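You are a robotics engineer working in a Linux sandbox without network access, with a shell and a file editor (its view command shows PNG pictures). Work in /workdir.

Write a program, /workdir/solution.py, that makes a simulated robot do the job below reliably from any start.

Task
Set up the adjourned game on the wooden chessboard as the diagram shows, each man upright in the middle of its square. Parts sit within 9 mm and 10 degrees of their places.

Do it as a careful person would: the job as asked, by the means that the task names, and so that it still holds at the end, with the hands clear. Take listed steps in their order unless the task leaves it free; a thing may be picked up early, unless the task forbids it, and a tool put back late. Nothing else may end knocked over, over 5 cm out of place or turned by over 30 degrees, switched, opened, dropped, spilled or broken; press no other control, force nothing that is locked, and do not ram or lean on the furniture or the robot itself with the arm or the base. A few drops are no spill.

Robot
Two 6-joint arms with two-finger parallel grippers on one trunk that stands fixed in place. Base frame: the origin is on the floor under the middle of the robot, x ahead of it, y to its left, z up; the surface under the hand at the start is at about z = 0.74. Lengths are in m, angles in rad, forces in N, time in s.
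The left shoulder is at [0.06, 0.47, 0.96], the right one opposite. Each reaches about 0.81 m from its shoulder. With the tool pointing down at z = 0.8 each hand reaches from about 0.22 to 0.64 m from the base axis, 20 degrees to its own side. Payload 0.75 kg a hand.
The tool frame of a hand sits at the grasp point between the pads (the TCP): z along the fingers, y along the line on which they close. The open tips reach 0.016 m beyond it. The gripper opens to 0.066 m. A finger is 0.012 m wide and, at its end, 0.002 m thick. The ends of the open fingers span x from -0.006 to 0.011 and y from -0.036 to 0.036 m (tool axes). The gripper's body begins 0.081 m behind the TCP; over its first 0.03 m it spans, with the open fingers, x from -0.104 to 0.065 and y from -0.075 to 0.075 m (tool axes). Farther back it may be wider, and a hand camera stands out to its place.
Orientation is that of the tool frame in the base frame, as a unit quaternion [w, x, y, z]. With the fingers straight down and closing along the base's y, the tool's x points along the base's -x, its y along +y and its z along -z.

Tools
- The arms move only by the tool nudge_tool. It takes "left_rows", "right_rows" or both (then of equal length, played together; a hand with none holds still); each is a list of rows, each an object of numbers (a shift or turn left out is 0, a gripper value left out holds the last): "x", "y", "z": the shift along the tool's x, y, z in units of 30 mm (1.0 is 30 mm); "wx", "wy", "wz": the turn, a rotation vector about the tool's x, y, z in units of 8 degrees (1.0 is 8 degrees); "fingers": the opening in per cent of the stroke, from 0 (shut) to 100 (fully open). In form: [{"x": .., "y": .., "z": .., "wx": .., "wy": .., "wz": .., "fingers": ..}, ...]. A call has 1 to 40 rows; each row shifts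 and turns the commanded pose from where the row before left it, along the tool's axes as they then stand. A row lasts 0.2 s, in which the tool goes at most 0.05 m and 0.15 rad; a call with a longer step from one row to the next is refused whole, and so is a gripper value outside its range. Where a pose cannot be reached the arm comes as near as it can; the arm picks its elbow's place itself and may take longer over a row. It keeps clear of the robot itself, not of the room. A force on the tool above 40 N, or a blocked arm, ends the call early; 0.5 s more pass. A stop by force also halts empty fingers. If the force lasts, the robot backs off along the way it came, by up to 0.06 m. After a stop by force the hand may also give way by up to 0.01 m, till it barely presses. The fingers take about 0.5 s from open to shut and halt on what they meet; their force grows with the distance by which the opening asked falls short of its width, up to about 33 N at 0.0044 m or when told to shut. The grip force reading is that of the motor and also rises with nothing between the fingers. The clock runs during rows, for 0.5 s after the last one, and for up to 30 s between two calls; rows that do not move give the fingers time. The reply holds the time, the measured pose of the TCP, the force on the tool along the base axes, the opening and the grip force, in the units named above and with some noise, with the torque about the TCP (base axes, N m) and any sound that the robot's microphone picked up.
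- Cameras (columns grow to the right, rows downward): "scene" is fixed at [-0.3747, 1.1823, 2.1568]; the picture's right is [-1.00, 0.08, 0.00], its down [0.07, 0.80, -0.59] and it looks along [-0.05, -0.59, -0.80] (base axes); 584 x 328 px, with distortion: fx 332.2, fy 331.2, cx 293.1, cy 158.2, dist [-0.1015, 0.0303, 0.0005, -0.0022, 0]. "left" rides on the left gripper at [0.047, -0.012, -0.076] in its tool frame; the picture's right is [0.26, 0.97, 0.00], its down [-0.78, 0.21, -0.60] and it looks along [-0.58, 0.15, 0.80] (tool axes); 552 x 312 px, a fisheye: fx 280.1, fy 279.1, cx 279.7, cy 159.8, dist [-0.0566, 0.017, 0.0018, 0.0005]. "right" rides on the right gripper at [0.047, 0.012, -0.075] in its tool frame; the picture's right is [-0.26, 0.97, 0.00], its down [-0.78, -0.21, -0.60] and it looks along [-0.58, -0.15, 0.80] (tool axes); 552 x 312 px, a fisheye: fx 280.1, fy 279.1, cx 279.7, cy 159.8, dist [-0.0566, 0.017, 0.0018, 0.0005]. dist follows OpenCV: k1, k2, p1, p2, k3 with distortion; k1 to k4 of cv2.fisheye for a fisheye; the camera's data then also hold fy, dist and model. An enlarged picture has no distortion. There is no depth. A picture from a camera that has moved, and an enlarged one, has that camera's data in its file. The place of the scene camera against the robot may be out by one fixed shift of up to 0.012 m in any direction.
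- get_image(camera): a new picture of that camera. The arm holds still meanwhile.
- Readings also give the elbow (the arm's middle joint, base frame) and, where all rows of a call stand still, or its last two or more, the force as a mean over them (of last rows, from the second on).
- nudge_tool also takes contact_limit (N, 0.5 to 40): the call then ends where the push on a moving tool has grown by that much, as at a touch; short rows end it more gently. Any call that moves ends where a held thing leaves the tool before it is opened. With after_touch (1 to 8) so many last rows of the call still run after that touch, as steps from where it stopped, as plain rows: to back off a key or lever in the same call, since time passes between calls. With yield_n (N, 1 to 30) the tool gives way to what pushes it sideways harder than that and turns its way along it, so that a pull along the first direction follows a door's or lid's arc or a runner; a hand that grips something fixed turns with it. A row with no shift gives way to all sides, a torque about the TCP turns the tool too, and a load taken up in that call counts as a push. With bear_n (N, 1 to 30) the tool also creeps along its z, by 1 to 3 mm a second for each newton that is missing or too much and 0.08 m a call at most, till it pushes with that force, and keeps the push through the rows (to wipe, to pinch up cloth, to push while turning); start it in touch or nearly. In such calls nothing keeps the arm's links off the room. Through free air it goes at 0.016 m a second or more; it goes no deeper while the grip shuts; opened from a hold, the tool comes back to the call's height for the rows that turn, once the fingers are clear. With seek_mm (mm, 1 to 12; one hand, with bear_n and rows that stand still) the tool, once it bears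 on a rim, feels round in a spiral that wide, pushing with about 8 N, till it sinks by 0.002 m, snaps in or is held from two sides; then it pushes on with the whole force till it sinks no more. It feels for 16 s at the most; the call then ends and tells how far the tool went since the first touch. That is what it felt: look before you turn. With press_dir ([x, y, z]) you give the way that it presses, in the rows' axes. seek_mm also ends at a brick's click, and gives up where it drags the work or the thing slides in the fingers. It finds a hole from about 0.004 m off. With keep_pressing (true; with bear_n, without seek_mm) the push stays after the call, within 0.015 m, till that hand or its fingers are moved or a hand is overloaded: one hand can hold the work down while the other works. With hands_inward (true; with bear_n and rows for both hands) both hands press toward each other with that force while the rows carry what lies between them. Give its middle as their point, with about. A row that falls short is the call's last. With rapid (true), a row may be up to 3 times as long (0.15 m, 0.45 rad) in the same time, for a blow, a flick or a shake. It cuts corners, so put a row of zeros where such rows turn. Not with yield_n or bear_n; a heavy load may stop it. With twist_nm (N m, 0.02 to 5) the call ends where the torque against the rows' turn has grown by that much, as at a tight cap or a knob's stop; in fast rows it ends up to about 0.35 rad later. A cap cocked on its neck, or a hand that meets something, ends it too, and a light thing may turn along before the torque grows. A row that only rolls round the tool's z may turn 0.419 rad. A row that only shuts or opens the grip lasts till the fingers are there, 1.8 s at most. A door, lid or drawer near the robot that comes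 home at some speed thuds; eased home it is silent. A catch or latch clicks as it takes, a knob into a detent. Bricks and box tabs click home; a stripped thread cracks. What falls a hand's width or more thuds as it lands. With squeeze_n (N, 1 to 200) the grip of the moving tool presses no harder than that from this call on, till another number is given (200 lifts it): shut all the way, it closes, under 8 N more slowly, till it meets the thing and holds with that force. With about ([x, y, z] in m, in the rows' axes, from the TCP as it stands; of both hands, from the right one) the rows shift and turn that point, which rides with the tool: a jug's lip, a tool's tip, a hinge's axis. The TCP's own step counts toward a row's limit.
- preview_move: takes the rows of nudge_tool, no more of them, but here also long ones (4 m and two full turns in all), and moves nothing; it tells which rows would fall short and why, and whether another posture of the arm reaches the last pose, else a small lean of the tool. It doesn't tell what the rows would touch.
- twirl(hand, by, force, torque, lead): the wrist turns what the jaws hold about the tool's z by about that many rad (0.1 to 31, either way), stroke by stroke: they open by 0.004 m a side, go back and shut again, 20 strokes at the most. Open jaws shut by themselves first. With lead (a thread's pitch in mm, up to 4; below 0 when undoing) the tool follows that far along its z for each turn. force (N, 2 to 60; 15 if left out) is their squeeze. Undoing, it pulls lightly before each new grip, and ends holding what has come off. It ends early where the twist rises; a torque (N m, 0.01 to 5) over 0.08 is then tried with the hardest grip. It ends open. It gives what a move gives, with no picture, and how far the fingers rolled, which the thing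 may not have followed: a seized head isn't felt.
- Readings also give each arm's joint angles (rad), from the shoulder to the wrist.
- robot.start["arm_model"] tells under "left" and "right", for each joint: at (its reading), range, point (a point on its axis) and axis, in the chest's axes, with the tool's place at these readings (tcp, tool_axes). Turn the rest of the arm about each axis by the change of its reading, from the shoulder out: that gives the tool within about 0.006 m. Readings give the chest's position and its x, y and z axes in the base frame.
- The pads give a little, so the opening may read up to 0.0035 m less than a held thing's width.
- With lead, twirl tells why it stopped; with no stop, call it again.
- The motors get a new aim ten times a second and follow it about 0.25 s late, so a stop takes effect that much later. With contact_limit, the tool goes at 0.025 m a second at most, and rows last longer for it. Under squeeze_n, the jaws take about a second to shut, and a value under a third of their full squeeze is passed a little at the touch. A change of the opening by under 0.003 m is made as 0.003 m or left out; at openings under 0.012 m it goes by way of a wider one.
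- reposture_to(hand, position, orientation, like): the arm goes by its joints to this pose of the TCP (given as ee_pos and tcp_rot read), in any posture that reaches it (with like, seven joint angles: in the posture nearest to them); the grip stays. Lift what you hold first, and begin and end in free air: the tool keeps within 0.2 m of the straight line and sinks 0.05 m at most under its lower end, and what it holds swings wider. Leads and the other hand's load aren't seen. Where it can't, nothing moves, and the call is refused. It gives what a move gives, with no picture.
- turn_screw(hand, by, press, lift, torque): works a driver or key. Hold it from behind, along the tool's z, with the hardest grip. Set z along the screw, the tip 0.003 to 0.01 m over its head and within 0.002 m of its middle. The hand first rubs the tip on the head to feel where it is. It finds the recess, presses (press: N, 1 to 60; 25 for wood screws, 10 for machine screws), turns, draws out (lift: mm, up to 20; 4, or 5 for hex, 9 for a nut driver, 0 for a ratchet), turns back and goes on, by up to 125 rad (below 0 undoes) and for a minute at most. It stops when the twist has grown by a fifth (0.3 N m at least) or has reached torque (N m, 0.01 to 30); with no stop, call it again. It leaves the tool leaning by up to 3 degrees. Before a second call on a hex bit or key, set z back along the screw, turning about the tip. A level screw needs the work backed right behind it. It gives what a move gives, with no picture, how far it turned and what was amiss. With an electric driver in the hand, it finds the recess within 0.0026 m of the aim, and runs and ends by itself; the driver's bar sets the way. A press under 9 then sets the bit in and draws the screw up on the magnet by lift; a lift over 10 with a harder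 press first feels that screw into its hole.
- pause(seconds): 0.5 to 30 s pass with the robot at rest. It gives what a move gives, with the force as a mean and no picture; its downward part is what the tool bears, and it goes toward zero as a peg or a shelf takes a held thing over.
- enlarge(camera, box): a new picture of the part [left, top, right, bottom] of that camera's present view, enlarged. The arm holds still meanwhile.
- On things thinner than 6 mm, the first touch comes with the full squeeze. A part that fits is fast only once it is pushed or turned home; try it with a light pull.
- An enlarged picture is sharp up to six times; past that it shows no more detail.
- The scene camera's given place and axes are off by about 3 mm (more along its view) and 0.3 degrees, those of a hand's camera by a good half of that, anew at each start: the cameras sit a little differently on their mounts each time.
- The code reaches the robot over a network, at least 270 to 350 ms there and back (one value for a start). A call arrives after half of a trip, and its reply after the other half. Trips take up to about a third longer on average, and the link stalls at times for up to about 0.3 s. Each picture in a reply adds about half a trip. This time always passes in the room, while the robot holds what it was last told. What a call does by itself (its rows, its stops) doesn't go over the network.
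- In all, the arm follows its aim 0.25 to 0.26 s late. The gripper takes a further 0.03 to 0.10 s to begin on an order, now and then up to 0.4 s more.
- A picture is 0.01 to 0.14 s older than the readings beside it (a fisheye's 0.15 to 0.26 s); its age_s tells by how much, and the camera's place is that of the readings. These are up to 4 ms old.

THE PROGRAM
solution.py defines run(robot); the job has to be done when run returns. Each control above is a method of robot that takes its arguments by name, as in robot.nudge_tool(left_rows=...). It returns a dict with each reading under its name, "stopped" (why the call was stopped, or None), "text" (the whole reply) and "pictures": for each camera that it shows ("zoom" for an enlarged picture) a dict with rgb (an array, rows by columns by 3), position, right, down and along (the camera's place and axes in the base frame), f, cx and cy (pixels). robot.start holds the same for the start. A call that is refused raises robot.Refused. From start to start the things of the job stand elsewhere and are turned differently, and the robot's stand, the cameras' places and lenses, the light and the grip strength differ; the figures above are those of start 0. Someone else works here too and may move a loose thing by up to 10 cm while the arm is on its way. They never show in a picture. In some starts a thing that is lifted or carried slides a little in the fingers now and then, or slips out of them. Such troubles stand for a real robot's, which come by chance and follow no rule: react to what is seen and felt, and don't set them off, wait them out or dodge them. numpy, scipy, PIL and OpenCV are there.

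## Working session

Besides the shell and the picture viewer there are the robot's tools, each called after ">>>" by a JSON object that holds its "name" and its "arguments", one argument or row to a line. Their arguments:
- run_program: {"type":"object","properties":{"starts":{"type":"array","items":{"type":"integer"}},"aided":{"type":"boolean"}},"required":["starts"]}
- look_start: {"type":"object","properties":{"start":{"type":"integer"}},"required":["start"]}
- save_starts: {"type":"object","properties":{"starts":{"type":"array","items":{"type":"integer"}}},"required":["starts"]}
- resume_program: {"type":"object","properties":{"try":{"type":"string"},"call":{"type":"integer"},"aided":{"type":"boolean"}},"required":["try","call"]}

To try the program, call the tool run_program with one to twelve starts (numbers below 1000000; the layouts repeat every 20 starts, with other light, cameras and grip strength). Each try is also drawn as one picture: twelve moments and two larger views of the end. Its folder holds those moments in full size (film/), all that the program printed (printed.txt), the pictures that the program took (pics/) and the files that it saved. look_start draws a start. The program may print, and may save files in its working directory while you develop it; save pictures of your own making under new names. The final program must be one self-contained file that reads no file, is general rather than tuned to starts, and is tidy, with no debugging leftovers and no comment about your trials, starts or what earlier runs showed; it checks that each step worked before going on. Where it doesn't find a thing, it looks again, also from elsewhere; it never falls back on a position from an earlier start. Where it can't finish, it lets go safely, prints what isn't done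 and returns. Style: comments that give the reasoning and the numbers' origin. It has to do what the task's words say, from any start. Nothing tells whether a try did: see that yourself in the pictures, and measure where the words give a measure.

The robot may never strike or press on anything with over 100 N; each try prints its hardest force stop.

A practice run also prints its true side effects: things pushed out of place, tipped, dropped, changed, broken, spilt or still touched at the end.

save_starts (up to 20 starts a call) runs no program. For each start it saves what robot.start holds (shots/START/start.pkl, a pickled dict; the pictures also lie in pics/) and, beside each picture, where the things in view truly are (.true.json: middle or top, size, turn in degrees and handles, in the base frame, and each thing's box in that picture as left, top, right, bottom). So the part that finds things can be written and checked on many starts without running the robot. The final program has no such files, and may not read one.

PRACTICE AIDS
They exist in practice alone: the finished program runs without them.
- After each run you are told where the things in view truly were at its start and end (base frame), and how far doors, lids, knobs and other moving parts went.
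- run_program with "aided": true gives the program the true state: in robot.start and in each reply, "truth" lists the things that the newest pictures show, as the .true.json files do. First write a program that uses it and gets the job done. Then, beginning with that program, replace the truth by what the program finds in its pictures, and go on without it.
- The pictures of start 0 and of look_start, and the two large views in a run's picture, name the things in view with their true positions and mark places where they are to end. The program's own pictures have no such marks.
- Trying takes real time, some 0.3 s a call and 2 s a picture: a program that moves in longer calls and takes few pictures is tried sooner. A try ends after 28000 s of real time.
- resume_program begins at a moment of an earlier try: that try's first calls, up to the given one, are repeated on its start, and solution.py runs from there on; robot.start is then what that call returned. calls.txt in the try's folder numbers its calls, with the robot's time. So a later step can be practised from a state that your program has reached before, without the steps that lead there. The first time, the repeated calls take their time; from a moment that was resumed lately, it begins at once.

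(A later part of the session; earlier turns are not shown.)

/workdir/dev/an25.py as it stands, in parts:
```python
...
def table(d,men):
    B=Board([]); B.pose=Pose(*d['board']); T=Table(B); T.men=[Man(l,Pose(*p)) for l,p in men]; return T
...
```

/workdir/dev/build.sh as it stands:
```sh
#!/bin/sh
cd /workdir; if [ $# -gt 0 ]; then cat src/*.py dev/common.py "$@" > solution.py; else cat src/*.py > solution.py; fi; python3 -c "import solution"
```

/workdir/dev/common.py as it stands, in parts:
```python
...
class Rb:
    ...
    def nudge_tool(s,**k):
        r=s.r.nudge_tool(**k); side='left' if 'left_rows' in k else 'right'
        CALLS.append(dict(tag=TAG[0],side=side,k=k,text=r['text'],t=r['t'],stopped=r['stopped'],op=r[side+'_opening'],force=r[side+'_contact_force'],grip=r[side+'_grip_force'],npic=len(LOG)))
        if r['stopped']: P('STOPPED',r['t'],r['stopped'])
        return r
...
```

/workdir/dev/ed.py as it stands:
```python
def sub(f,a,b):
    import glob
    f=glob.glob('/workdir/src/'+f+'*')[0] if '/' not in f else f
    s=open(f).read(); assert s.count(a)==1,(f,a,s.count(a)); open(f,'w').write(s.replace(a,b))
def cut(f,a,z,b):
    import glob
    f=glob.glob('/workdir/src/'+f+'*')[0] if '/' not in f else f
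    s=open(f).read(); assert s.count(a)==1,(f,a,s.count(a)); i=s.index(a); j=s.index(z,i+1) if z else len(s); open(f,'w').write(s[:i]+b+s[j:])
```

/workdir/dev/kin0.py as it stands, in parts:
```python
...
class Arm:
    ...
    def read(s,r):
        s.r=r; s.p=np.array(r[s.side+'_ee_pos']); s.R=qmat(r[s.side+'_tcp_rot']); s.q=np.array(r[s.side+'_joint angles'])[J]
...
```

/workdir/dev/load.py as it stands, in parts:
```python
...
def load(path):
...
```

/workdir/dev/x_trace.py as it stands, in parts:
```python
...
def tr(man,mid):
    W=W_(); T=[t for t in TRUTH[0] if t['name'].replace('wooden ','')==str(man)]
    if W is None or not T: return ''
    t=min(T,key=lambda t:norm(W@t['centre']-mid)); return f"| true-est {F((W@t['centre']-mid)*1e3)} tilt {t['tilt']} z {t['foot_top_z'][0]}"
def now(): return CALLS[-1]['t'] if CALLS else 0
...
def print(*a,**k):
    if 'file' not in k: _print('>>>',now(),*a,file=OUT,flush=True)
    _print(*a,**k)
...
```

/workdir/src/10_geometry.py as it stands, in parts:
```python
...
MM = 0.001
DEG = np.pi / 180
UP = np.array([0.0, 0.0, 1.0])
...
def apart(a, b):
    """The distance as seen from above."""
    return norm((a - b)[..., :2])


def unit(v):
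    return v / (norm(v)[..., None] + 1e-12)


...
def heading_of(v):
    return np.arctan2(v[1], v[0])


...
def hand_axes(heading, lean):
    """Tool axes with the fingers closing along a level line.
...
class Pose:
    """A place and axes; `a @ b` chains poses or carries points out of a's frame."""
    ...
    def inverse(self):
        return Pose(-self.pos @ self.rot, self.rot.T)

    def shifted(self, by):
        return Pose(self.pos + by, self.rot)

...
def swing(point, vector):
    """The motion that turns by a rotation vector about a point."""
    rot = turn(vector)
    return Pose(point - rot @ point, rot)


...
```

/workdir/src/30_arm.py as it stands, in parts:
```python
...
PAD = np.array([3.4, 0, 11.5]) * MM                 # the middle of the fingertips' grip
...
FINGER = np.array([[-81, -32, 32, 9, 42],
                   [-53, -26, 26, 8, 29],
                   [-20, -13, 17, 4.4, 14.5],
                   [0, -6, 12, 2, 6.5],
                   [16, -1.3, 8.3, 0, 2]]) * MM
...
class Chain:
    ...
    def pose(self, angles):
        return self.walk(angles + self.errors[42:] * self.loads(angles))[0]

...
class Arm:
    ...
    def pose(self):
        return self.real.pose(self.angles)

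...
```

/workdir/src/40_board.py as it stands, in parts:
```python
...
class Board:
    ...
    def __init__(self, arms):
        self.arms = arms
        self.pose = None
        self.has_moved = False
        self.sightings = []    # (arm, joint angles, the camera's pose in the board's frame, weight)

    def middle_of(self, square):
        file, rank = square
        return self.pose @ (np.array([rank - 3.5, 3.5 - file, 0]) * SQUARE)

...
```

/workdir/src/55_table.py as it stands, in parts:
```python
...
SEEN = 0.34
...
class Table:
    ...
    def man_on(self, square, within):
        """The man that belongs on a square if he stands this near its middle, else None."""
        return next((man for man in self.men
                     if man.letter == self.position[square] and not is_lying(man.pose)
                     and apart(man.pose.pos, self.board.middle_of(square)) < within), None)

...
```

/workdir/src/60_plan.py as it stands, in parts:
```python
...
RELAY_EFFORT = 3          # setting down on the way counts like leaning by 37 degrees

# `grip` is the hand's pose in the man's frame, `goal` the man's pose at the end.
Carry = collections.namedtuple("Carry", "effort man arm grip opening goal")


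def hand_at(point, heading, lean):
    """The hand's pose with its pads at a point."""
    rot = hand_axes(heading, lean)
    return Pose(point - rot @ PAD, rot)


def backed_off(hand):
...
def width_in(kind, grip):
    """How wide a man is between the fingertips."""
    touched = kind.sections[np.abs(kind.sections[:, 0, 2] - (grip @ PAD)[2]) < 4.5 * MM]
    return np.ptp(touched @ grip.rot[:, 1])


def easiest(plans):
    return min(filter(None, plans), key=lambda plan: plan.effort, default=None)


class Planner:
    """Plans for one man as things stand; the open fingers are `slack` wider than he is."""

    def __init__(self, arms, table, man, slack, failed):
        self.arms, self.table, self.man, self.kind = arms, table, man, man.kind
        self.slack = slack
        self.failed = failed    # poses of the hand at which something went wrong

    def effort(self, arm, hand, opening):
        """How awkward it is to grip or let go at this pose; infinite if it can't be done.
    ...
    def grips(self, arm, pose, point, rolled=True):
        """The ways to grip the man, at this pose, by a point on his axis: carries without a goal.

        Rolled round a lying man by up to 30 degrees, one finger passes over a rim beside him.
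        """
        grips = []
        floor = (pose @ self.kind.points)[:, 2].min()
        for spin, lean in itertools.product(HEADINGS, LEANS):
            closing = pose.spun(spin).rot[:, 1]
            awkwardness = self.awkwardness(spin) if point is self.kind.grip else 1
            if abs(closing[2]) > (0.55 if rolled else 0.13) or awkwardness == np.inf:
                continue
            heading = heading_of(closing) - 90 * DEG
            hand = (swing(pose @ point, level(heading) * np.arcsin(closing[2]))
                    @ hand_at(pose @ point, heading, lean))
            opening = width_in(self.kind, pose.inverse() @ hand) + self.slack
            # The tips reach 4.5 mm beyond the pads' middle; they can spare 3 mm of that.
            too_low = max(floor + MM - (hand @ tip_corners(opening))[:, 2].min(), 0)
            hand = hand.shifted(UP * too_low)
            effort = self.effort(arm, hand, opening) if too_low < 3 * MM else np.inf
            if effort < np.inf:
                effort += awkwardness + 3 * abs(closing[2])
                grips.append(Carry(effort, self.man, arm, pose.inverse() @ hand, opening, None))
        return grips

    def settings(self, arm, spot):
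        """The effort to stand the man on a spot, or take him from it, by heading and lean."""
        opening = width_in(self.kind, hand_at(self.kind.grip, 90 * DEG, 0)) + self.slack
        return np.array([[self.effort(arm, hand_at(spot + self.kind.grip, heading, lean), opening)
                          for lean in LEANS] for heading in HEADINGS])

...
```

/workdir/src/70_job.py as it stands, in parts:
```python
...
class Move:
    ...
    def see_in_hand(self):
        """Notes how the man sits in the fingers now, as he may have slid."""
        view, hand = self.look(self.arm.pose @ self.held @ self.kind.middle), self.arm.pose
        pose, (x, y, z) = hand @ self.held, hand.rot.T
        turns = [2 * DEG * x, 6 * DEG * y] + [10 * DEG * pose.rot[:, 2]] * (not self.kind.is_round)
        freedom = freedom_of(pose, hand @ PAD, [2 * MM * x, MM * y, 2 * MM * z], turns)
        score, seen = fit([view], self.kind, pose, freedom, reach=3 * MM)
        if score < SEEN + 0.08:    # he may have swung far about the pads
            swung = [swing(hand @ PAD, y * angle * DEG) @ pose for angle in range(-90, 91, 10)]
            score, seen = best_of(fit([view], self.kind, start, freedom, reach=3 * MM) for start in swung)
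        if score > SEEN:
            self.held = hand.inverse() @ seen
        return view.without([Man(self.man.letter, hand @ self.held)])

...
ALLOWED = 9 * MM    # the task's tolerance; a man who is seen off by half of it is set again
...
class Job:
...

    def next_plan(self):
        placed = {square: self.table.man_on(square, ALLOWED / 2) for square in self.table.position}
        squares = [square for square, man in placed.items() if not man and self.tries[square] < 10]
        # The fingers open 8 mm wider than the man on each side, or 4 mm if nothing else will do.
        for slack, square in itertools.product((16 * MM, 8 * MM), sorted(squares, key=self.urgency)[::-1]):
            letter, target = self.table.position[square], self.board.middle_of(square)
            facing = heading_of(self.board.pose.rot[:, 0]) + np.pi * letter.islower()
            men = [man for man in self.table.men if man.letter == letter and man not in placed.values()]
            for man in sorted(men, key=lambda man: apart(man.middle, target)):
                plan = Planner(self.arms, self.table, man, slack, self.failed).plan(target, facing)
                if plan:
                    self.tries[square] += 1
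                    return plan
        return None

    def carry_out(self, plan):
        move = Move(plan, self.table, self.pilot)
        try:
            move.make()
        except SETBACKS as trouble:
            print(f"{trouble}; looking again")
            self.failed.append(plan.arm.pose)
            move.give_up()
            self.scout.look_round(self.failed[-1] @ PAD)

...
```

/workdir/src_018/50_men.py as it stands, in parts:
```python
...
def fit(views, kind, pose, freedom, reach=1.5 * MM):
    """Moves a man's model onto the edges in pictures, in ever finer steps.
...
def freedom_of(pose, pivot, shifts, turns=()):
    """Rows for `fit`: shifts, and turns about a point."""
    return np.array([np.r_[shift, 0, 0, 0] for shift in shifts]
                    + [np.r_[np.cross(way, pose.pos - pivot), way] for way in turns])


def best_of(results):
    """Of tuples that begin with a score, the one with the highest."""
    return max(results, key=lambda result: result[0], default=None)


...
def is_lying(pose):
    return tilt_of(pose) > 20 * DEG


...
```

```bash
cd /workdir && grep -n -E ' (27[0-9]|28[0-4])\.[0-9]' runs/020_start113/calls.txt | cut -c1-160 | head; head -3 runs/020_start113/calls.txt | cut -c1-200; python3 - <<'E'
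import pickle,numpy as np
d=pickle.load(open('runs/020_start113/log.pkl','rb'))
for c in d['calls']:
    if c['t'] in (282.8,751.5,871.8):
        print([l for l in c['text'].split('\n') if not l.startswith(('left','chest','right_j','right_el'))]); print([[round(r[k],2) for k in ('x','y','z','wx','wy','wz')] for r in c['k']['right_rows'][:8]])
E
```

```text
128:128 270.7 s nudge_tool
129:129 271.8 s nudge_tool
130:130 272.1 s enlarge
131:131 275.5 s nudge_tool
132:132 276.9 s nudge_tool
133:133 277.3 s enlarge
134:134 279.8 s nudge_tool
135:135 282.8 s nudge_tool
136:136 284.0 s nudge_tool
1 3.8 s nudge_tool
2 7.4 s nudge_tool
3 7.8 s enlarge
['t: 282.8', 'right_ee_pos: [0.3906, -0.2933, 0.9012]', 'right_tcp_rot: [0.149, -0.576, 0.795, 0.118]', 'right_contact_force: [-0.2, -0.1, 0.8]', 'right_torque: [0.03, -0.02, -0.04]', 'right_opening: 0.0', 'right_grip_force: 24.8', "right joints allow a turn about the tool's z of: [4.189, -1.745]", 'stopped in row 7 (right hand): the held thing left the tool; the commanded pose is now the measured one']
[[-0.32, -0.15, -0.67, 0.08, -0.1, 0.02], [-0.23, 0.01, -0.53, -0.03, -0.03, -0.0], [-0.25, 0.04, -0.52, -0.02, -0.01, -0.03], [-0.29, 0.08, -0.5, -0.02, 0.01, -0.07], [-0.23, 0.02, -0.52, 0.01, 0.03, -0.03], [0.0, 0.0, 0.0, -0.0, 0.0, 0.0], [-0.55, -0.35, 0.47, -0.21, 0.14, 0.14], [-0.67, -0.37, 0.24, -0.07, 0.06, 0.11]]
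['t: 751.5', 'right_ee_pos: [0.3226, -0.1087, 0.8503]', 'right_tcp_rot: [-0.236, -0.67, 0.671, -0.211]', 'right_contact_force: [-3.6, -6.7, 0.2]', 'right_torque: [0.02, -0.04, -0.04]', 'right_opening: 0.0', 'right_grip_force: 9.7', "right joints allow a turn about the tool's z of: [3.491, -2.443]", 'stopped in row 6 (right hand): the held thing left the tool; the commanded pose is now the measured one']
[[0.53, -0.02, -0.65, 0.03, -0.03, -0.03], [0.41, 0.01, -0.5, -0.0, 0.01, -0.01], [0.38, -0.05, -0.62, 0.04, -0.09, 0.03], [0.41, 0.0, -0.5, 0.0, -0.02, 0.01], [0.0, 0.0, 0.0, 0.0, -0.0, 0.0], [0.72, 0.02, -0.0, -0.29, -0.52, 0.67], [0.7, -0.11, -0.18, -0.25, -0.62, 0.72], [0.33, -0.09, -0.12, -0.13, -0.33, 0.4]]
['t: 871.8', 'right_ee_pos: [0.3194, -0.1043, 0.8421]', 'right_tcp_rot: [-0.246, -0.661, 0.677, -0.208]', 'right_contact_force: [-3.4, -6.2, -0.4]', 'right_torque: [0.09, -0.05, -0.01]', 'right_opening: 0.0', 'right_grip_force: 10.3', "right joints allow a turn about the tool's z of: [3.491, -2.443]", 'stopped in row 4 (right hand): the held thing left the tool; the commanded pose is now the measured one']
[[0.49, -0.0, -0.69, 0.03, -0.04, -0.03], [0.41, 0.01, -0.5, -0.0, 0.01, -0.01], [0.38, -0.04, -0.62, 0.04, -0.09, 0.02], [0.41, 0.0, -0.51, 0.0, -0.02, 0.01], [0.0, 0.0, 0.0, -0.0, 0.0, 0.0], [0.72, -0.01, -0.0, -0.28, -0.51, 0.64], [0.7, -0.14, -0.18, -0.25, -0.61, 0.68], [0.66, -0.2, -0.25, -0.26, -0.66, 0.76]]
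```

```bash
cd /workdir && cat > solution.py <<'E'
import numpy as np
from scipy.spatial.transform import Rotation
def run(robot):
    def go(rows,**k):
        r=robot.nudge_tool(right_rows=rows,**k); return r
    def rel(r):
        t=robot.get_image(camera='right')['truth']; k=[x for x in t if x['name']=='black wooden king']
        w,x,y,z=r['right_tcp_rot']; R=Rotation.from_quat([x,y,z,w]).as_matrix()
        return (((np.array(k[0]['centre'])-r['right_ee_pos'])@R*1e3).round(1),k[0]['tilt']) if k else None, r['right_opening'],r['right_grip_force'],(r['stopped'] or '')[:20]
    up=dict(x=-0.21,z=-0.56); down=dict(x=0.21,z=0.56)
    go([dict(z=0.3)]+[{}])
    for i in range(10):
        r=go([dict(fingers=0)],squeeze_n=15); a=rel(r)
        r=go([up]*5+[{}]+[dict(y=0.8)]*3+[dict(y=-0.8)]*3); b=rel(r); print(i,*a,'->',*b)
        if r['stopped']: return
        go([down]*4+[dict(x=0.07,z=0.187)]*3); go([dict(fingers=50)])
E
```

```text
(no output)
```

>>> {"name": "resume_program", "arguments": {
  "try": "020_start113",
  "call": 133,
  "aided": true
}}

```text
start 113: the program ran to its end; ended at 377 s after 61 calls; force stops 0; side effects: none; picture: runs/021_start113/film.png
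truly, at the start (base frame, m): wooden chessboard middle [0.436, -0.023, 0.746], turned -90.0 degrees; white wooden king middle [0.353, 0.234, 0.778], turned -108.0 degrees; white wooden queen middle [0.403, 0.291, 0.774], turned 114.0 degrees; white wooden rook middle [0.346, 0.286, 0.765], turned -75.0 degrees; white wooden bishop middle [0.464, 0.286, 0.77], turned -143.0 degrees; white wooden knight middle [0.462, 0.235, 0.767], turned 37.0 degrees; white wooden pawn middle [0.408, 0.233, 0.762], turned 116.0 degrees; white wooden pawn middle [0.518, 0.234, 0.762], turned -140.0 degrees; white wooden pawn middle [0.515, 0.285, 0.762], turned -157.0 degrees; black wooden king middle [0.379, -0.301, 0.778], turned -175.0 degrees; black wooden queen middle [0.487, -0.3, 0.774], turned 16.0 degrees; black wooden rook middle [0.545, -0.246, 0.765], turned -126.0 degrees; black wooden bishop middle [0.435, -0.248, 0.77], turned -132.0 degrees; black wooden knight middle [0.484, -0.251, 0.767], turned 88.0 degrees; black wooden pawn middle [0.43, -0.305, 0.762], turned -89.0 degrees; black wooden pawn middle [0.541, -0.3, 0.762], turned -151.0 degrees
truly, at the end (base frame, m): wooden chessboard middle [0.436, -0.023, 0.746], turned -90.0 degrees; white wooden king middle [0.353, 0.234, 0.778], turned -108.0 degrees; white wooden queen middle [0.403, 0.291, 0.774], turned 114.0 degrees; white wooden rook middle [0.346, 0.286, 0.765], turned -75.0 degrees; white wooden bishop middle [0.464, 0.286, 0.77], turned -143.0 degrees; white wooden knight middle [0.462, 0.235, 0.767], turned 37.0 degrees; white wooden pawn middle [0.408, 0.233, 0.762], turned 116.0 degrees; white wooden pawn middle [0.518, 0.234, 0.762], turned -140.0 degrees; white wooden pawn middle [0.515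, 0.285, 0.762], turned -157.0 degrees; black wooden king middle [0.387, -0.29, 0.778], turned 179.0 degrees; black wooden queen middle [0.531, 0.033, 0.782], turned 16.0 degrees; black wooden rook middle [0.569, -0.079, 0.773], turned -126.0 degrees; black wooden bishop middle [0.435, -0.248, 0.77], turned -132.0 degrees; black wooden knight middle [0.532, -0.003, 0.775], turned 75.0 degrees; black wooden pawn middle [0.43, -0.305, 0.762], turned -89.0 degrees; black wooden pawn middle [0.541, -0.3, 0.762], turned -151.0 degrees
0 (array([11.1,  3.3, 24.1]), 0) 0.0143 13.0  -> (array([14.7,  0.6, 33.1]), 1) 0.0143 12.2 
1 (array([ 9.9,  3. , 28.6]), 2) 0.0143 12.3  -> (array([11.1,  1.1, 27.8]), 2) 0.0143 12.9 
2 (array([ 9.8,  3.1, 27.6]), 3) 0.0145 12.5  -> (array([11.3,  0.8, 28.5]), 2) 0.0143 12.0 
3 (array([ 8. ,  2.9, 29. ]), 3) 0.0143 12.5  -> (array([12.3,  1.8, 37.2]), 0) 0.0143 13.2 
4 (array([ 7.5,  3.7, 29.3]), 2) 0.0143 12.5  -> (array([ 8.5,  1. , 29.1]), 1) 0.0143 15.8 
5 (array([ 5.2,  3.7, 29. ]), 1) 0.0143 16.5  -> (array([ 7.7,  2.1, 31.8]), 1) 0.0143 16.1 
6 (array([ 5.2,  3.1, 29.8]), 3) 0.0145 12.4  -> (array([ 6.9,  0.4, 30.1]), 3) 0.0145 12.3 
7 (array([ 4. ,  3. , 29.3]), 3) 0.0145 12.1  -> (array([ 8.1,  1.2, 37.9]), 2) 0.0143 12.8 
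8 (array([ 3.5,  3.6, 31.7]), 2) 0.0143 12.8  -> (array([ 4.8,  0.9, 30.8]), 2) 0.0143 12.6 
9 (array([ 2.4,  3.6, 31. ]), 2) 0.0141 16.2  -> (array([ 4.5,  0.9, 31.7]), 2) 0.0141 15.9
```

```bash
cd /workdir && python3 - <<'E'
exec(open('/workdir/dev/ed.py').read())
sub('60','''
# `grip` is the hand's pose in the man's frame, `goal` the man's pose at the end.
Carry = collections.namedtuple("Carry", "effort man arm grip opening goal")


def hand_at(point, heading, lean):
    """The hand's pose with its pads at a point."""
    rot = hand_axes(heading, lean)
    return Pose(point - rot @ PAD, rot)
''','''DEEP_GRIP = 8 * MM        # takes the fingertips nearly down to a king's or queen's collar

# `point` is where the man is held and `grip` the hand's pose, both in his frame;
# `goal` is his pose at the end.
Carry = collections.namedtuple("Carry", "effort man arm point grip opening goal")


def hand_at(point, heading, lean, depth):
    """The hand's pose with its pads `depth` past a point, half along the fingers and half downward."""
    rot = hand_axes(heading, lean)
    return Pose(point + depth * unit(rot[:, 2] - UP) - rot @ PAD, rot)
''')
sub('60','''    touched = kind.sections[np.abs(kind.sections[:, 0, 2] - (grip @ PAD)[2]) < 4.5 * MM]
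''','''    touched = kind.sections[kind.sections[:, 0, 2] > (grip @ PAD)[2] - 4.5 * MM]
''')
sub('60','''    def __init__(self, arms, table, man, slack, failed):
        self.arms, self.table, self.man, self.kind = arms, table, man, man.kind
        self.slack = slack
''','''    def __init__(self, arms, table, man, slack, depth, failed):
        self.arms, self.table, self.man, self.kind = arms, table, man, man.kind
        self.slack, self.depth = slack, depth
''')
sub('60','@ hand_at(pose @ point, heading, lean))','@ hand_at(pose @ point, heading, lean, self.depth))')
sub('60','Carry(effort, self.man, arm, pose.inverse()','Carry(effort, self.man, arm, point, pose.inverse()')
sub('60','''hand_at(self.kind.grip, 90 * DEG, 0)) + self.slack
        return np.array([[self.effort(arm, hand_at(spot + self.kind.grip, heading, lean), opening)
''','''hand_at(self.kind.grip, 90 * DEG, 0, self.depth)) + self.slack
        head = spot + self.kind.grip
        return np.array([[self.effort(arm, hand_at(head, heading, lean, self.depth), opening)
''')
cut('70','''        turns = [2 * DEG * x, 6 * DEG * y]''','''        if score > SEEN:
            self.held''','''        pivot = pose @ self.plan.point
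        turns = [2 * DEG * x, 6 * DEG * y] + [10 * DEG * pose.rot[:, 2]] * (not self.kind.is_round)
        freedom = freedom_of(pose, pivot, [2 * MM * x, MM * y, 2 * MM * z], turns)
        to_the_tips = max(FINGER[-1, 0] - (pivot - hand.pos) @ z, MM)
        slid = [pose.shifted(-UP * slide) for slide in np.arange(0, to_the_tips, 4 * MM)]
        swung = [swing(pivot, y * angle * DEG) @ pose for angle in range(-90, 91, 10)]
        for starts in (slid, slid + swung):
            score, seen = best_of(fit([view], self.kind, start, freedom, reach=3 * MM) for start in starts)
            if score > SEEN + 0.08:
                break
''')
sub('70','''"""Notes how the man sits in the fingers now, as he may have slid."""''','''"""Notes how the man sits in the fingers now, as he may have slid or swung."""''')
cut('70','    def next_plan(self):','    def carry_out(','''    def plan_for(self, man, square, slack):
        """A tall man's head has room for a deeper grip, which keeps him even if he slides a little."""
        def with_depth(depth):
            planner = Planner(self.arms, self.table, man, slack, depth, self.failed)
            return planner.plan(self.board.middle_of(square), facing)

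        facing = heading_of(self.board.pose.rot[:, 0]) + np.pi * man.letter.islower()
        shallow = with_depth(0)
        deep = with_depth(DEEP_GRIP) if man.letter in "KQkq" and not is_lying(man.pose) else None
        return easiest([shallow, deep and deep._replace(effort=deep.effort - RELAY_EFFORT)])

    def next_plan(self):
        placed = {square: self.table.man_on(square, ALLOWED / 2) for square in self.table.position}
        squares = [square for square, man in placed.items() if not man and self.tries[square] < 15]
        # The fingers open 8 mm wider than the man on each side, or 4 mm if nothing else will do.
        for slack, square in itertools.product((16 * MM, 8 * MM), sorted(squares, key=self.urgency)[::-1]):
            men = [man for man in self.table.men
                   if man.letter == self.table.position[square] and man not in placed.values()]
            for man in sorted(men, key=lambda man: apart(man.middle, self.board.middle_of(square))):
                plan = self.plan_for(man, square, slack)
                if plan:
                    self.tries[square] += 1
                    return plan
        return None

''')
E
cat dev/sim_plan.py | head -40; grep -n 'Planner(' dev/*.py
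```

```text
exec(open('dev/load.py').read())
POS={(ord(s[1])-97,int(s[2])-1):s[0] for s in 'Kg1 Qd4 Re1 Bb3 Ng5 Pa4 Pf2 Ph3 kg8 qc7 rf8 bb7 nd7 pa6 pf7 pg6'.split()}
def job(run,shift=(0,0,0),k=1):
    d=load2(run)
    class R: start=d['start']
    J=Job(R); J.board.pose=Pose(*d['board']).shifted(shift); J.table.position=POS
    for A in J.arms: A.real.set_errors(d['err'][A.side])
    J.table.men=[Man(l,Pose(*p).shifted(shift)) for l,p in [e for e in d['log'] if 'after' in e][k]['after']]
    sheet=Pose(J.board.pose.pos+[.3,.05,.128],np.c_[[0,-1,0],[.5,0,.866],[-.866,0,.5]])
    J.table.fixtures=np.r_[PLATFORM,sheet@(flat_grid(*np.linspace(*SHEET, 20).T).reshape(-1, 3) * PRINTED_SQUARE)]
    return J
MINB=[9]
def _fo(s,*legs,**k):
    s.angles=legs[-1][-1]; MINB[0]=min(MINB[0],min(q[4] for l in legs for q in l))
Arm.follow=_fo
def play(J,show=True):
    n=0
    while True:
        t=time.time(); p=J.next_plan()
        if not p: break
        n+=1; h=p.man.pose@p.grip; g=p.goal@p.grip; A=p.arm; M=Move(p,J.table,J.pilot); MINB[0]=9; err=''; ly=is_lying(p.man.pose)
        try:
            J.pilot.park(A.other); J.pilot.travel(A,backed_off(h)); A.move(h); M.held=p.grip.inverse(); J.table.men.remove(p.man); M.bring_over(p.goal); A.move(M.resting(p.goal)); A.move(backed_off(A.pose))
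        except Trouble as e: err=str(e)
        if p.man not in J.table.men: J.table.men.append(p.man)
        if show and p.effort>show or err: print(p.man,'lying'*int(ly),p.arm.side,'%.1f'%p.effort,(J.board.pose.inverse()@p.goal.pos)[:2]/SQUARE,'tilt %.0f'%(tilt_of(p.goal)/DEG),'lean',*['%.0f'%(np.arctan2(-x.rot[2,0],-x.rot[2,2])/DEG) for x in(h,g)],'twist',*['%.0f'%(wrap(heading_of(x.rot[:,1])-np.pi/2-p.arm.outward(x.pos))/DEG) for x in(h,g)],'cpu %.0f'%(time.time()-t),'pitch %.2f'%MINB[0],err,flush=True)
        p.man.pose=p.goal if is_lying(p.goal) else Pose(p.goal.pos).spun(heading_of(p.goal.rot[:,0]))
    J.finish(); print('carries',n)
if sys.argv[0].endswith('sim_plan.py'): play(job(sys.argv[1],np.r_[float(sys.argv[2]),float(sys.argv[3]),0]),4.5)
dev/an29.py:5:P=Planner(J.arms,J.table,q,16*MM,[])
dev/mc_plan.py:25:        pl=pl or Planner(J.arms,T,m,slack,[]).plan(J.board.middle_of(sq),0)
```

```bash
cd /workdir && cat > dev/x_kq.py <<'E'
def _su(s):
    T=s.table; full=dict(T.position)
    for rnd in range(3):
        for q,l in T.position.items(): s.tries[q]=0 if l in 'KQkq' else 99
        while (p:=s.next_plan()) and len(s.failed)<6: s.carry_out(p)
        T.position={q:l for q,l in full.items() if l not in 'KQkq'}
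        T.position.update(zip([[(0,0),(3,7),(7,0),(0,7)],[(4,4),(7,7),(2,2),(3,0)]][rnd%2],'KQkq'))
Job.set_up=_su
Job.finish=lambda s:None
E
dev/build.sh dev/x_trace.py dev/x_kq.py
```

```text
(no output)
```

>>> {"name": "run_program", "arguments": {
  "starts": [113,10],
  "aided": true
}}

```text
start 113: the program ran to its end; ended at 1682 s after 495 calls; force stops 0; side effects: none; picture: runs/022_start113/film.png
truly, at the start (base frame, m): wooden chessboard middle [0.436, -0.023, 0.746], turned -90.0 degrees; white wooden king middle [0.353, 0.234, 0.778], turned -108.0 degrees; white wooden queen middle [0.403, 0.291, 0.774], turned 114.0 degrees; white wooden rook middle [0.346, 0.286, 0.765], turned -75.0 degrees; white wooden bishop middle [0.464, 0.286, 0.77], turned -143.0 degrees; white wooden knight middle [0.462, 0.235, 0.767], turned 37.0 degrees; white wooden pawn middle [0.408, 0.233, 0.762], turned 116.0 degrees; white wooden pawn middle [0.518, 0.234, 0.762], turned -140.0 degrees; white wooden pawn middle [0.515, 0.285, 0.762], turned -157.0 degrees; black wooden king middle [0.379, -0.301, 0.778], turned -175.0 degrees; black wooden queen middle [0.487, -0.3, 0.774], turned 16.0 degrees; black wooden rook middle [0.545, -0.246, 0.765], turned -126.0 degrees; black wooden bishop middle [0.435, -0.248, 0.77], turned -132.0 degrees; black wooden knight middle [0.484, -0.251, 0.767], turned 88.0 degrees; black wooden pawn middle [0.43, -0.305, 0.762], turned -89.0 degrees; black wooden pawn middle [0.541, -0.3, 0.762], turned -151.0 degrees
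truly, at the end (base frame, m): wooden chessboard middle [0.436, -0.023, 0.746], turned -90.0 degrees; white wooden king middle [0.456, -0.041, 0.786], turned -78.0 degrees; white wooden queen middle [0.569, -0.157, 0.782], turned 151.0 degrees; white wooden rook middle [0.345, 0.296, 0.765], turned -89.0 degrees; white wooden bishop middle [0.464, 0.286, 0.77], turned -143.0 degrees; white wooden knight middle [0.462, 0.235, 0.767], turned 37.0 degrees; white wooden pawn middle [0.408, 0.233, 0.762], turned 116.0 degrees; white wooden pawn middle [0.518, 0.234, 0.762], turned -140.0 degrees; white wooden pawn middle [0.515, 0.285, 0.762], turned -157.0 degrees; black wooden king middle [0.303, -0.159, 0.786], turned -164.0 degrees; black wooden queen middle [0.569, 0.112, 0.782], turned 14.0 degrees; black wooden bishop middle [0.435, -0.248, 0.77], turned -132.0 degrees; black wooden knight middle [0.484, -0.251, 0.767], turned 88.0 degrees; black wooden pawn middle [0.43, -0.305, 0.762], turned -89.0 degrees; black wooden pawn middle [0.374, -0.252, 0.762], turned 170.0 degrees; white chessmen tray middle [0.433, 0.261, 0.747], turned -89.0 degrees
the white queen is not seen at [ 0.414 -0.004  0.754]; looking again
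the white king is not seen at [0.35  0.234 0.746]; looking again
the white king is not seen at [0.308 0.065 0.767]; looking again
the left arm didn't get there (stopped in row 6 (left hand): the held thing left the tool; the commanded pose is now the measured one); looking again
TEST CUT OFF

start 10: the program ran to its end; ended at 742 s after 328 calls; force stops 0; side effects: none; picture: runs/022_start10/film.png
truly, at the start (base frame, m): wooden chessboard middle [0.535, -0.056, 0.746], turned -88.0 degrees; white wooden king middle [0.455, 0.184, 0.778], turned -102.0 degrees; white wooden queen middle [0.498, 0.246, 0.774], turned 120.0 degrees; white wooden rook middle [0.443, 0.234, 0.765], turned -69.0 degrees; white wooden bishop middle [0.56, 0.247, 0.77], turned -137.0 degrees; white wooden knight middle [0.563, 0.197, 0.767], turned 44.0 degrees; white wooden pawn middle [0.51, 0.189, 0.762], turned 122.0 degrees; white wooden pawn middle [0.619, 0.201, 0.762], turned -134.0 degrees; white wooden pawn middle [0.61, 0.252, 0.762], turned -151.0 degrees; black wooden king middle [0.462, -0.398, 0.778], turned -170.0 degrees; black wooden queen middle [0.571, -0.386, 0.774], turned 21.0 degrees; black wooden rook middle [0.623, -0.327, 0.765], turned -121.0 degrees; black wooden bishop middle [0.513, -0.339, 0.77], turned -127.0 degrees; black wooden knight middle [0.563, -0.337, 0.767], turned 94.0 degrees; black wooden pawn middle [0.514, -0.397, 0.762], turned -84.0 degrees; black wooden pawn middle [0.624, -0.381, 0.762], turned -146.0 degrees
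truly, at the end (base frame, m): wooden chessboard middle [0.535, -0.056, 0.746], turned -88.0 degrees; white wooden king middle [0.556, -0.074, 0.786], turned -166.0 degrees; white wooden queen middle [0.673, -0.183, 0.782], turned -134.0 degrees; white wooden rook middle [0.443, 0.234, 0.765], turned -69.0 degrees; white wooden bishop middle [0.56, 0.247, 0.77], turned -137.0 degrees; white wooden knight middle [0.563, 0.197, 0.767], turned 44.0 degrees; white wooden pawn middle [0.51, 0.189, 0.762], turned 122.0 degrees; white wooden pawn middle [0.619, 0.201, 0.762], turned -134.0 degrees; white wooden pawn middle [0.61, 0.252, 0.762], turned -151.0 degrees; black wooden king middle [0.474, -0.002, 0.786], turned -92.0 degrees; black wooden queen middle [0.4, -0.04, 0.782], turned 35.0 degrees; black wooden rook middle [0.623, -0.327, 0.765], turned -121.0 degrees; black wooden knight middle [0.563, -0.337, 0.767], turned 94.0 degrees; black wooden pawn middle [0.453, -0.349, 0.762], turned 175.0 degrees; white chessmen tray middle [0.532, 0.219, 0.747], turned -83.0 degrees; black chessmen tray middle [0.541, -0.365, 0.747], turned -84.0 degrees
the right arm didn't get there (stopped in row 4 (right hand): the held thing left the tool; the commanded pose is now the measured one); looking again
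```

```bash
cd /workdir; for r in runs/022_*; do echo $r; grep -E '^PLAN|shut|inhand|>>>' $r/notes.txt | sed -E 's/ +/ /g; s/ effort ([-0-9.]+) \[[^]]*\]/ e\1/; s/ turn \[[^]]*\]//; s/ z 0.*//; s/ cpu.*//; s/true-est //; s/ op [0-9.]+//; s/ twist.*//; s/ of [0-9.]+ head at//; s/inhand //; s/head //' | tr '\n' ' ' | sed 's/PLAN/\n/g'; echo; done
```

```text
runs/022_start10

 128.2 black queen right e3.4 to [ 2.5 1.5 ] tilt 0 lean 48 48  shut 14.5 [ 0.6 0.1 4.6 ]  32 0.51 [ 0.0 -0.5 6.9 ] tilt 1 | [ -2.7 -3.3 0.9 ] tilt 1  33 0.56 [ -0.3 -0.8 7.7 ] tilt 1 | [ -3.0 -2.9 1.5 ] tilt 1 
 192.3 black king right e-0.0 to [ 3.5 -2.5 ] tilt 0 lean 35 35  shut 14.2 [ 2.0 0.2 4.1 ]  37 0.55 [ 2.3 -0.3 5.6 ] tilt 0 | [ -1.8 -0.7 1.3 ] tilt 0  38 0.56 [ 2.0 -0.3 6.2 ] tilt 3 | [ -1.9 -1.5 0.9 ] tilt 0 
 222.9 white queen left e-0.0 to [ -0.5 0.5 ] tilt 0 lean 35 35  shut 15.4 [ 1.8 -0.9 4.4 ]  42 0.52 [ 2.0 0.7 4.4 ] tilt 2 | [ -1.1 -0.1 1.0 ] tilt 1  43 0.55 [ 2.2 0.8 3.0 ] tilt 1 | [ -0.2 -0.2 0.2 ] tilt 2 
 271.6 white king left e0.6 to [ -3.0 1.5 ] tilt 0 lean 10 10  shut 14.3 [ 2.8 -0.2 4.2 ]  47 0.55 [ 3.9 0.0 2.6 ] tilt 1 | [ -0.0 -0.9 -0.4 ] tilt 0  48 0.50 [ 3.8 0.1 2.5 ] tilt 0 | [ -0.3 -0.3 -0.6 ] tilt 1 
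 311.4 white king right e-2.8 to [ -3.5 -2.5 ] tilt 0 lean 10 10  shut 16.0 [ 2.0 1.9 2.0 ]  52 0.45 [ 3.0 1.0 1.3 ] tilt 2 | [ 0.0 -0.4 -0.3 ] tilt 0 >>> 337.0 the right arm didn't get there (stopped in row 4 (right hand): the held thing left the tool; the commanded pose is now the measured one); looking again 
 358.0 white queen right e7.3 to [ 3.5 0.5 ] tilt 0 lean 52 52  shut 14.9 [ 2.6 -1.5 11.6 ]  59 0.49 [ 2.9 -0.2 8.7 ] tilt 3 | [ 0.4 -0.1 -0.4 ] tilt 2  60 0.46 [ 2.9 -0.1 8.5 ] tilt 1 | [ 0.8 0.0 -1.0 ] tilt 2 
 415.1 white queen right e8.3 to [ 3.5 0.5 ] tilt 0 lean 52 52  shut 14.9 [ 4.9 -0.2 13.6 ]  64 0.55 [ 3.1 -0.4 13.1 ] tilt 4 | [ -1.8 -2.5 -0.1 ] tilt 0  65 0.53 [ 3.0 -0.5 13.5 ] tilt 0 | [ -1.9 -2.9 -0.3 ] tilt 3 
 451.5 black queen left e3.3 to [ 3.5 3.5 ] tilt 0 lean 48 48  shut 15.2 [ -1.1 0.2 3.9 ]  69 0.45 [ -1.8 0.4 2.9 ] tilt 2 | [ 0.5 -0.6 -0.1 ] tilt 0  70 0.51 [ -3.1 0.7 4.9 ] tilt 0 | [ -1.8 -0.8 0.1 ] tilt 2 
 509.6 black king right e0.0 to [ -3.5 -3.5 ] tilt 0 lean 35 35  shut 15.8 [ 2.1 -0.4 6.1 ]  74 0.51 [ 2.0 -0.3 5.7 ] tilt 2 | [ -0.4 -2.2 0.7 ] tilt 2  75 0.53 [ 2.1 -0.3 5.6 ] tilt 2 | [ -0.3 -1.4 1.0 ] tilt 0 
 545.6 white king right e-1.8 to [ -3.5 3.5 ] tilt 0 lean 20 20  shut 16.1 [ 2.2 -1.2 3.1 ]  79 0.53 [ 1.5 -0.2 3.8 ] tilt 0 | [ -0.2 -0.9 0.3 ] tilt 0  80 0.54 [ 2.5 0.0 2.3 ] tilt 0 | [ 0.6 -0.2 -1.3 ] tilt 0 
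 579.8 white queen right e7.2 to [ 3.5 -3.5 ] tilt 0 lean 52 52  shut 14.6 [ 4.0 -0.2 12.7 ]  84 0.51 [ 3.9 -0.1 10.2 ] tilt 3 | [ -0.2 -0.3 -0.0 ] tilt 0  85 0.50 [ 4.2 0.0 9.5 ] tilt 1 | [ 0.4 0.5 -0.1 ] tilt 2 
 627.1 white king right e-2.1 to [ 0.5 -0.5 ] tilt 0 lean 20 20  shut 16.1 [ 3.1 -0.9 3.9 ]  89 0.46 [ 3.2 -1.0 3.0 ] tilt 0 | [ -1.2 0.1 0.3 ] tilt 0  90 0.57 [ 4.0 0.0 2.1 ] tilt 0 | [ 0.2 -0.4 -0.6 ] tilt 0 
 664.0 black king right e-2.0 to [ -1.5 1.5 ] tilt 0 lean 20 20  shut 14.3 [ 2.7 -1.3 4.4 ]  94 0.56 [ 2.0 -0.5 4.1 ] tilt 0 | [ -0.5 -0.4 0.2 ] tilt 0  95 0.63 [ 1.3 -0.2 5.2 ] tilt 0 | [ -0.5 -1.1 1.1 ] tilt 0 
 692.3 black queen left e1.7 to [ -3.5 0.5 ] tilt 0 lean 40 40  shut 14.6 [ 2.4 0.7 4.5 ]  99 0.52 [ 2.2 -0.0 4.5 ] tilt 1 | [ -0.4 -0.2 -0.4 ] tilt 1  100 0.57 [ 1.4 1.0 7.4 ] tilt 1 | [ -2.6 1.0 1.1 ] tilt 2 
runs/022_start113

 126.7 black queen right e-0.1 to [ 2.5 1.5 ] tilt 0 lean 35 35  shut 15.3 [ -0.1 0.4 4.1 ]  32 0.54 [ -0.8 -0.3 5.8 ] tilt 0 | [ -1.9 -1.5 1.0 ] tilt 1  33 0.59 [ -1.0 -0.4 7.0 ] tilt 0 | [ -2.4 -2.3 1.5 ] tilt 0 
 187.4 black king right e-1.9 to [ 3.5 -2.5 ] tilt 0 lean 20 20  shut 14.5 [ 1.8 -0.3 4.5 ]  37 0.54 [ 1.6 -0.1 5.7 ] tilt 0 | [ -0.7 -0.3 0.6 ] tilt 0  38 0.46 [ 1.2 -0.2 6.3 ] tilt 1 | [ -0.5 -0.9 1.0 ] tilt 0 
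 223.7 white queen left e-2.7 to [ -0.5 0.5 ] tilt 0 lean 10 10  shut 14.5 [ 4.1 0.1 3.7 ]  42 0.57 [ 5.2 -0.0 3.0 ] tilt 3 | [ 0.5 -0.2 0.4 ] tilt 4  43 0.65 [ 5.5 -0.0 2.5 ] tilt 1 | [ -0.2 0.1 -0.0 ] tilt 0 >>> 255.9 the white queen is not seen at [ 0.414 -0.004 0.754]; looking again 
 1029.5 white king left e-1.8 to [ -3.5 -2.5 ] tilt 0 lean 20 20 >>> 1074.1 the white king is not seen at [0.35 0.234 0.746]; looking again 
 1092.6 white queen left e-2.5 to [ -0.5 0.5 ] tilt 0 lean 10 10  shut 14.7 [ 3.1 -0.3 4.0 ]  117 0.57 [ 4.0 -0.4 3.0 ] tilt 1 | [ 0.3 -0.2 -0.8 ] tilt 1  118 0.64 [ 3.6 -0.0 3.3 ] tilt 0 | [ 0.3 0.2 -0.6 ] tilt 0 
 1152.3 white king left lying e11.0 to [ -3.3 2.3 ] tilt 96 lean -0 12  shut 14.3 [ 3.5 0.1 10.9 ]  122 0.43 [ 4.5 0.1 10.9 ] tilt 99 | [ -0.3 0.2 0.2 ] tilt 98  123 0.44 [ 5.9 -0.1 8.6 ] tilt 98 | [ 0.1 -0.8 -1.9 ] tilt 96 >>> 1209.5 the white king is not seen at [0.308 0.065 0.767]; looking again 
 1229.2 white king right lying e6.3 to [ -3.5 -2.5 ] tilt 0 lean 56 -40  shut 14.3 [ 4.3 0.6 11.8 ]  131 0.65 [ 3.0 0.0 15.0 ] tilt 1 | [ 0.4 -0.1 0.5 ] tilt 0  132 0.68 [ 3.1 0.0 14.6 ] tilt 0 | [ 0.2 -0.1 -0.0 ] tilt 1 
 1300.7 white queen left e-0.1 to [ 3.5 0.5 ] tilt 0 lean 35 35  shut 15.3 [ 1.2 -0.3 4.4 ] >>> 1327.1 the left arm didn't get there (stopped in row 6 (left hand): the held thing left the tool; the commanded pose is now the measured one); looking again 
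 1349.7 white queen right lying e11.3 to [ -1.4 -3.7 ] tilt 96 lean -0 0  shut 14.7 [ 4.7 0.9 10.8 ]  142 0.42 [ 5.8 -0.2 10.7 ] tilt 100 | [ 1.1 0.0 -1.6 ] tilt 96  143 0.42 [ 5.6 -0.2 10.1 ] tilt 94 | [ 1.2 -0.1 -2.0 ] tilt 92 
 1416.1 white queen right lying e7.1 to [ 3.5 0.5 ] tilt 0 lean -40 56  shut 14.9 [ 4.3 0.6 11.4 ]  147 0.47 [ 3.9 0.0 11.9 ] tilt 3 | [ -1.1 -0.6 -0.7 ] tilt 2  148 0.49 [ 3.4 -0.1 12.9 ] tilt 1 | [ -1.7 0.0 -0.1 ] tilt 1 
 1485.1 black queen left e-2.1 to [ 3.5 3.5 ] tilt 0 lean 20 20  shut 14.7 [ 1.5 -0.9 4.9 ]  152 0.60 [ 1.5 0.2 4.7 ] tilt 0 | [ -0.5 0.1 -0.5 ] tilt 0  153 0.59 [ 1.3 0.3 5.0 ] tilt 1 | [ -1.0 0.2 0.0 ] tilt 0 
 1519.6 black king right e-1.9 to [ -3.5 -3.5 ] tilt 0 lean 20 20  shut 16.0 [ 1.7 -0.2 3.4 ]  157 0.54 [ 1.2 0.2 4.0 ] tilt 0 | [ 1.2 -1.4 1.2 ] tilt 1  158 0.54 [ 0.7 0.2 4.5 ] tilt 1 | [ 0.7 -2.0 1.4 ] tilt 1 
 1554.7 white king left e-1.9 to [ -3.5 3.5 ] tilt 0 lean 20 20  shut 16.2 [ 2.1 -0.3 3.0 ]  162 0.54 [ 3.3 0.0 1.8 ] tilt 0 | [ -0.4 -0.6 -0.8 ] tilt 0  163 0.59 [ 3.3 0.2 2.2 ] tilt 0 | [ -0.5 -0.1 -0.4 ] tilt 0 
 1593.8 white queen right e-0.2 to [ 3.5 -3.5 ] tilt 0 lean 35 35  shut 13.2 [ 1.1 0.4 4.2 ]  167 0.39 [ 2.3 -0.6 2.9 ] tilt 6 | [ -0.4 -1.5 1.0 ] tilt 1  168 0.54 [ 3.1 -0.4 0.9 ] tilt 4 | [ -0.8 -1.5 -0.4 ] tilt 7 
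 1633.2 white king right e-2.1 to [ 0.5 -0.5 ] tilt 0 lean 20 20  shut 14.5 [ 5.4 2.3 5.5 ]  172 0.40 [ 5.5 2.0 4.1 ] tilt 3 | [ 2.3 -0.5 -0.7 ] tilt 2  173 0.53 [ 6.4 1.1 2.9 ] tilt 1 | [ 1.8 0.5 -1.3 ] tilt 3 
 1669.5 black queen left e-2.1 to [ -3.5 0.5 ] tilt 0 lean 20 20 >>> 1681.7 TEST CUT OFF 
```

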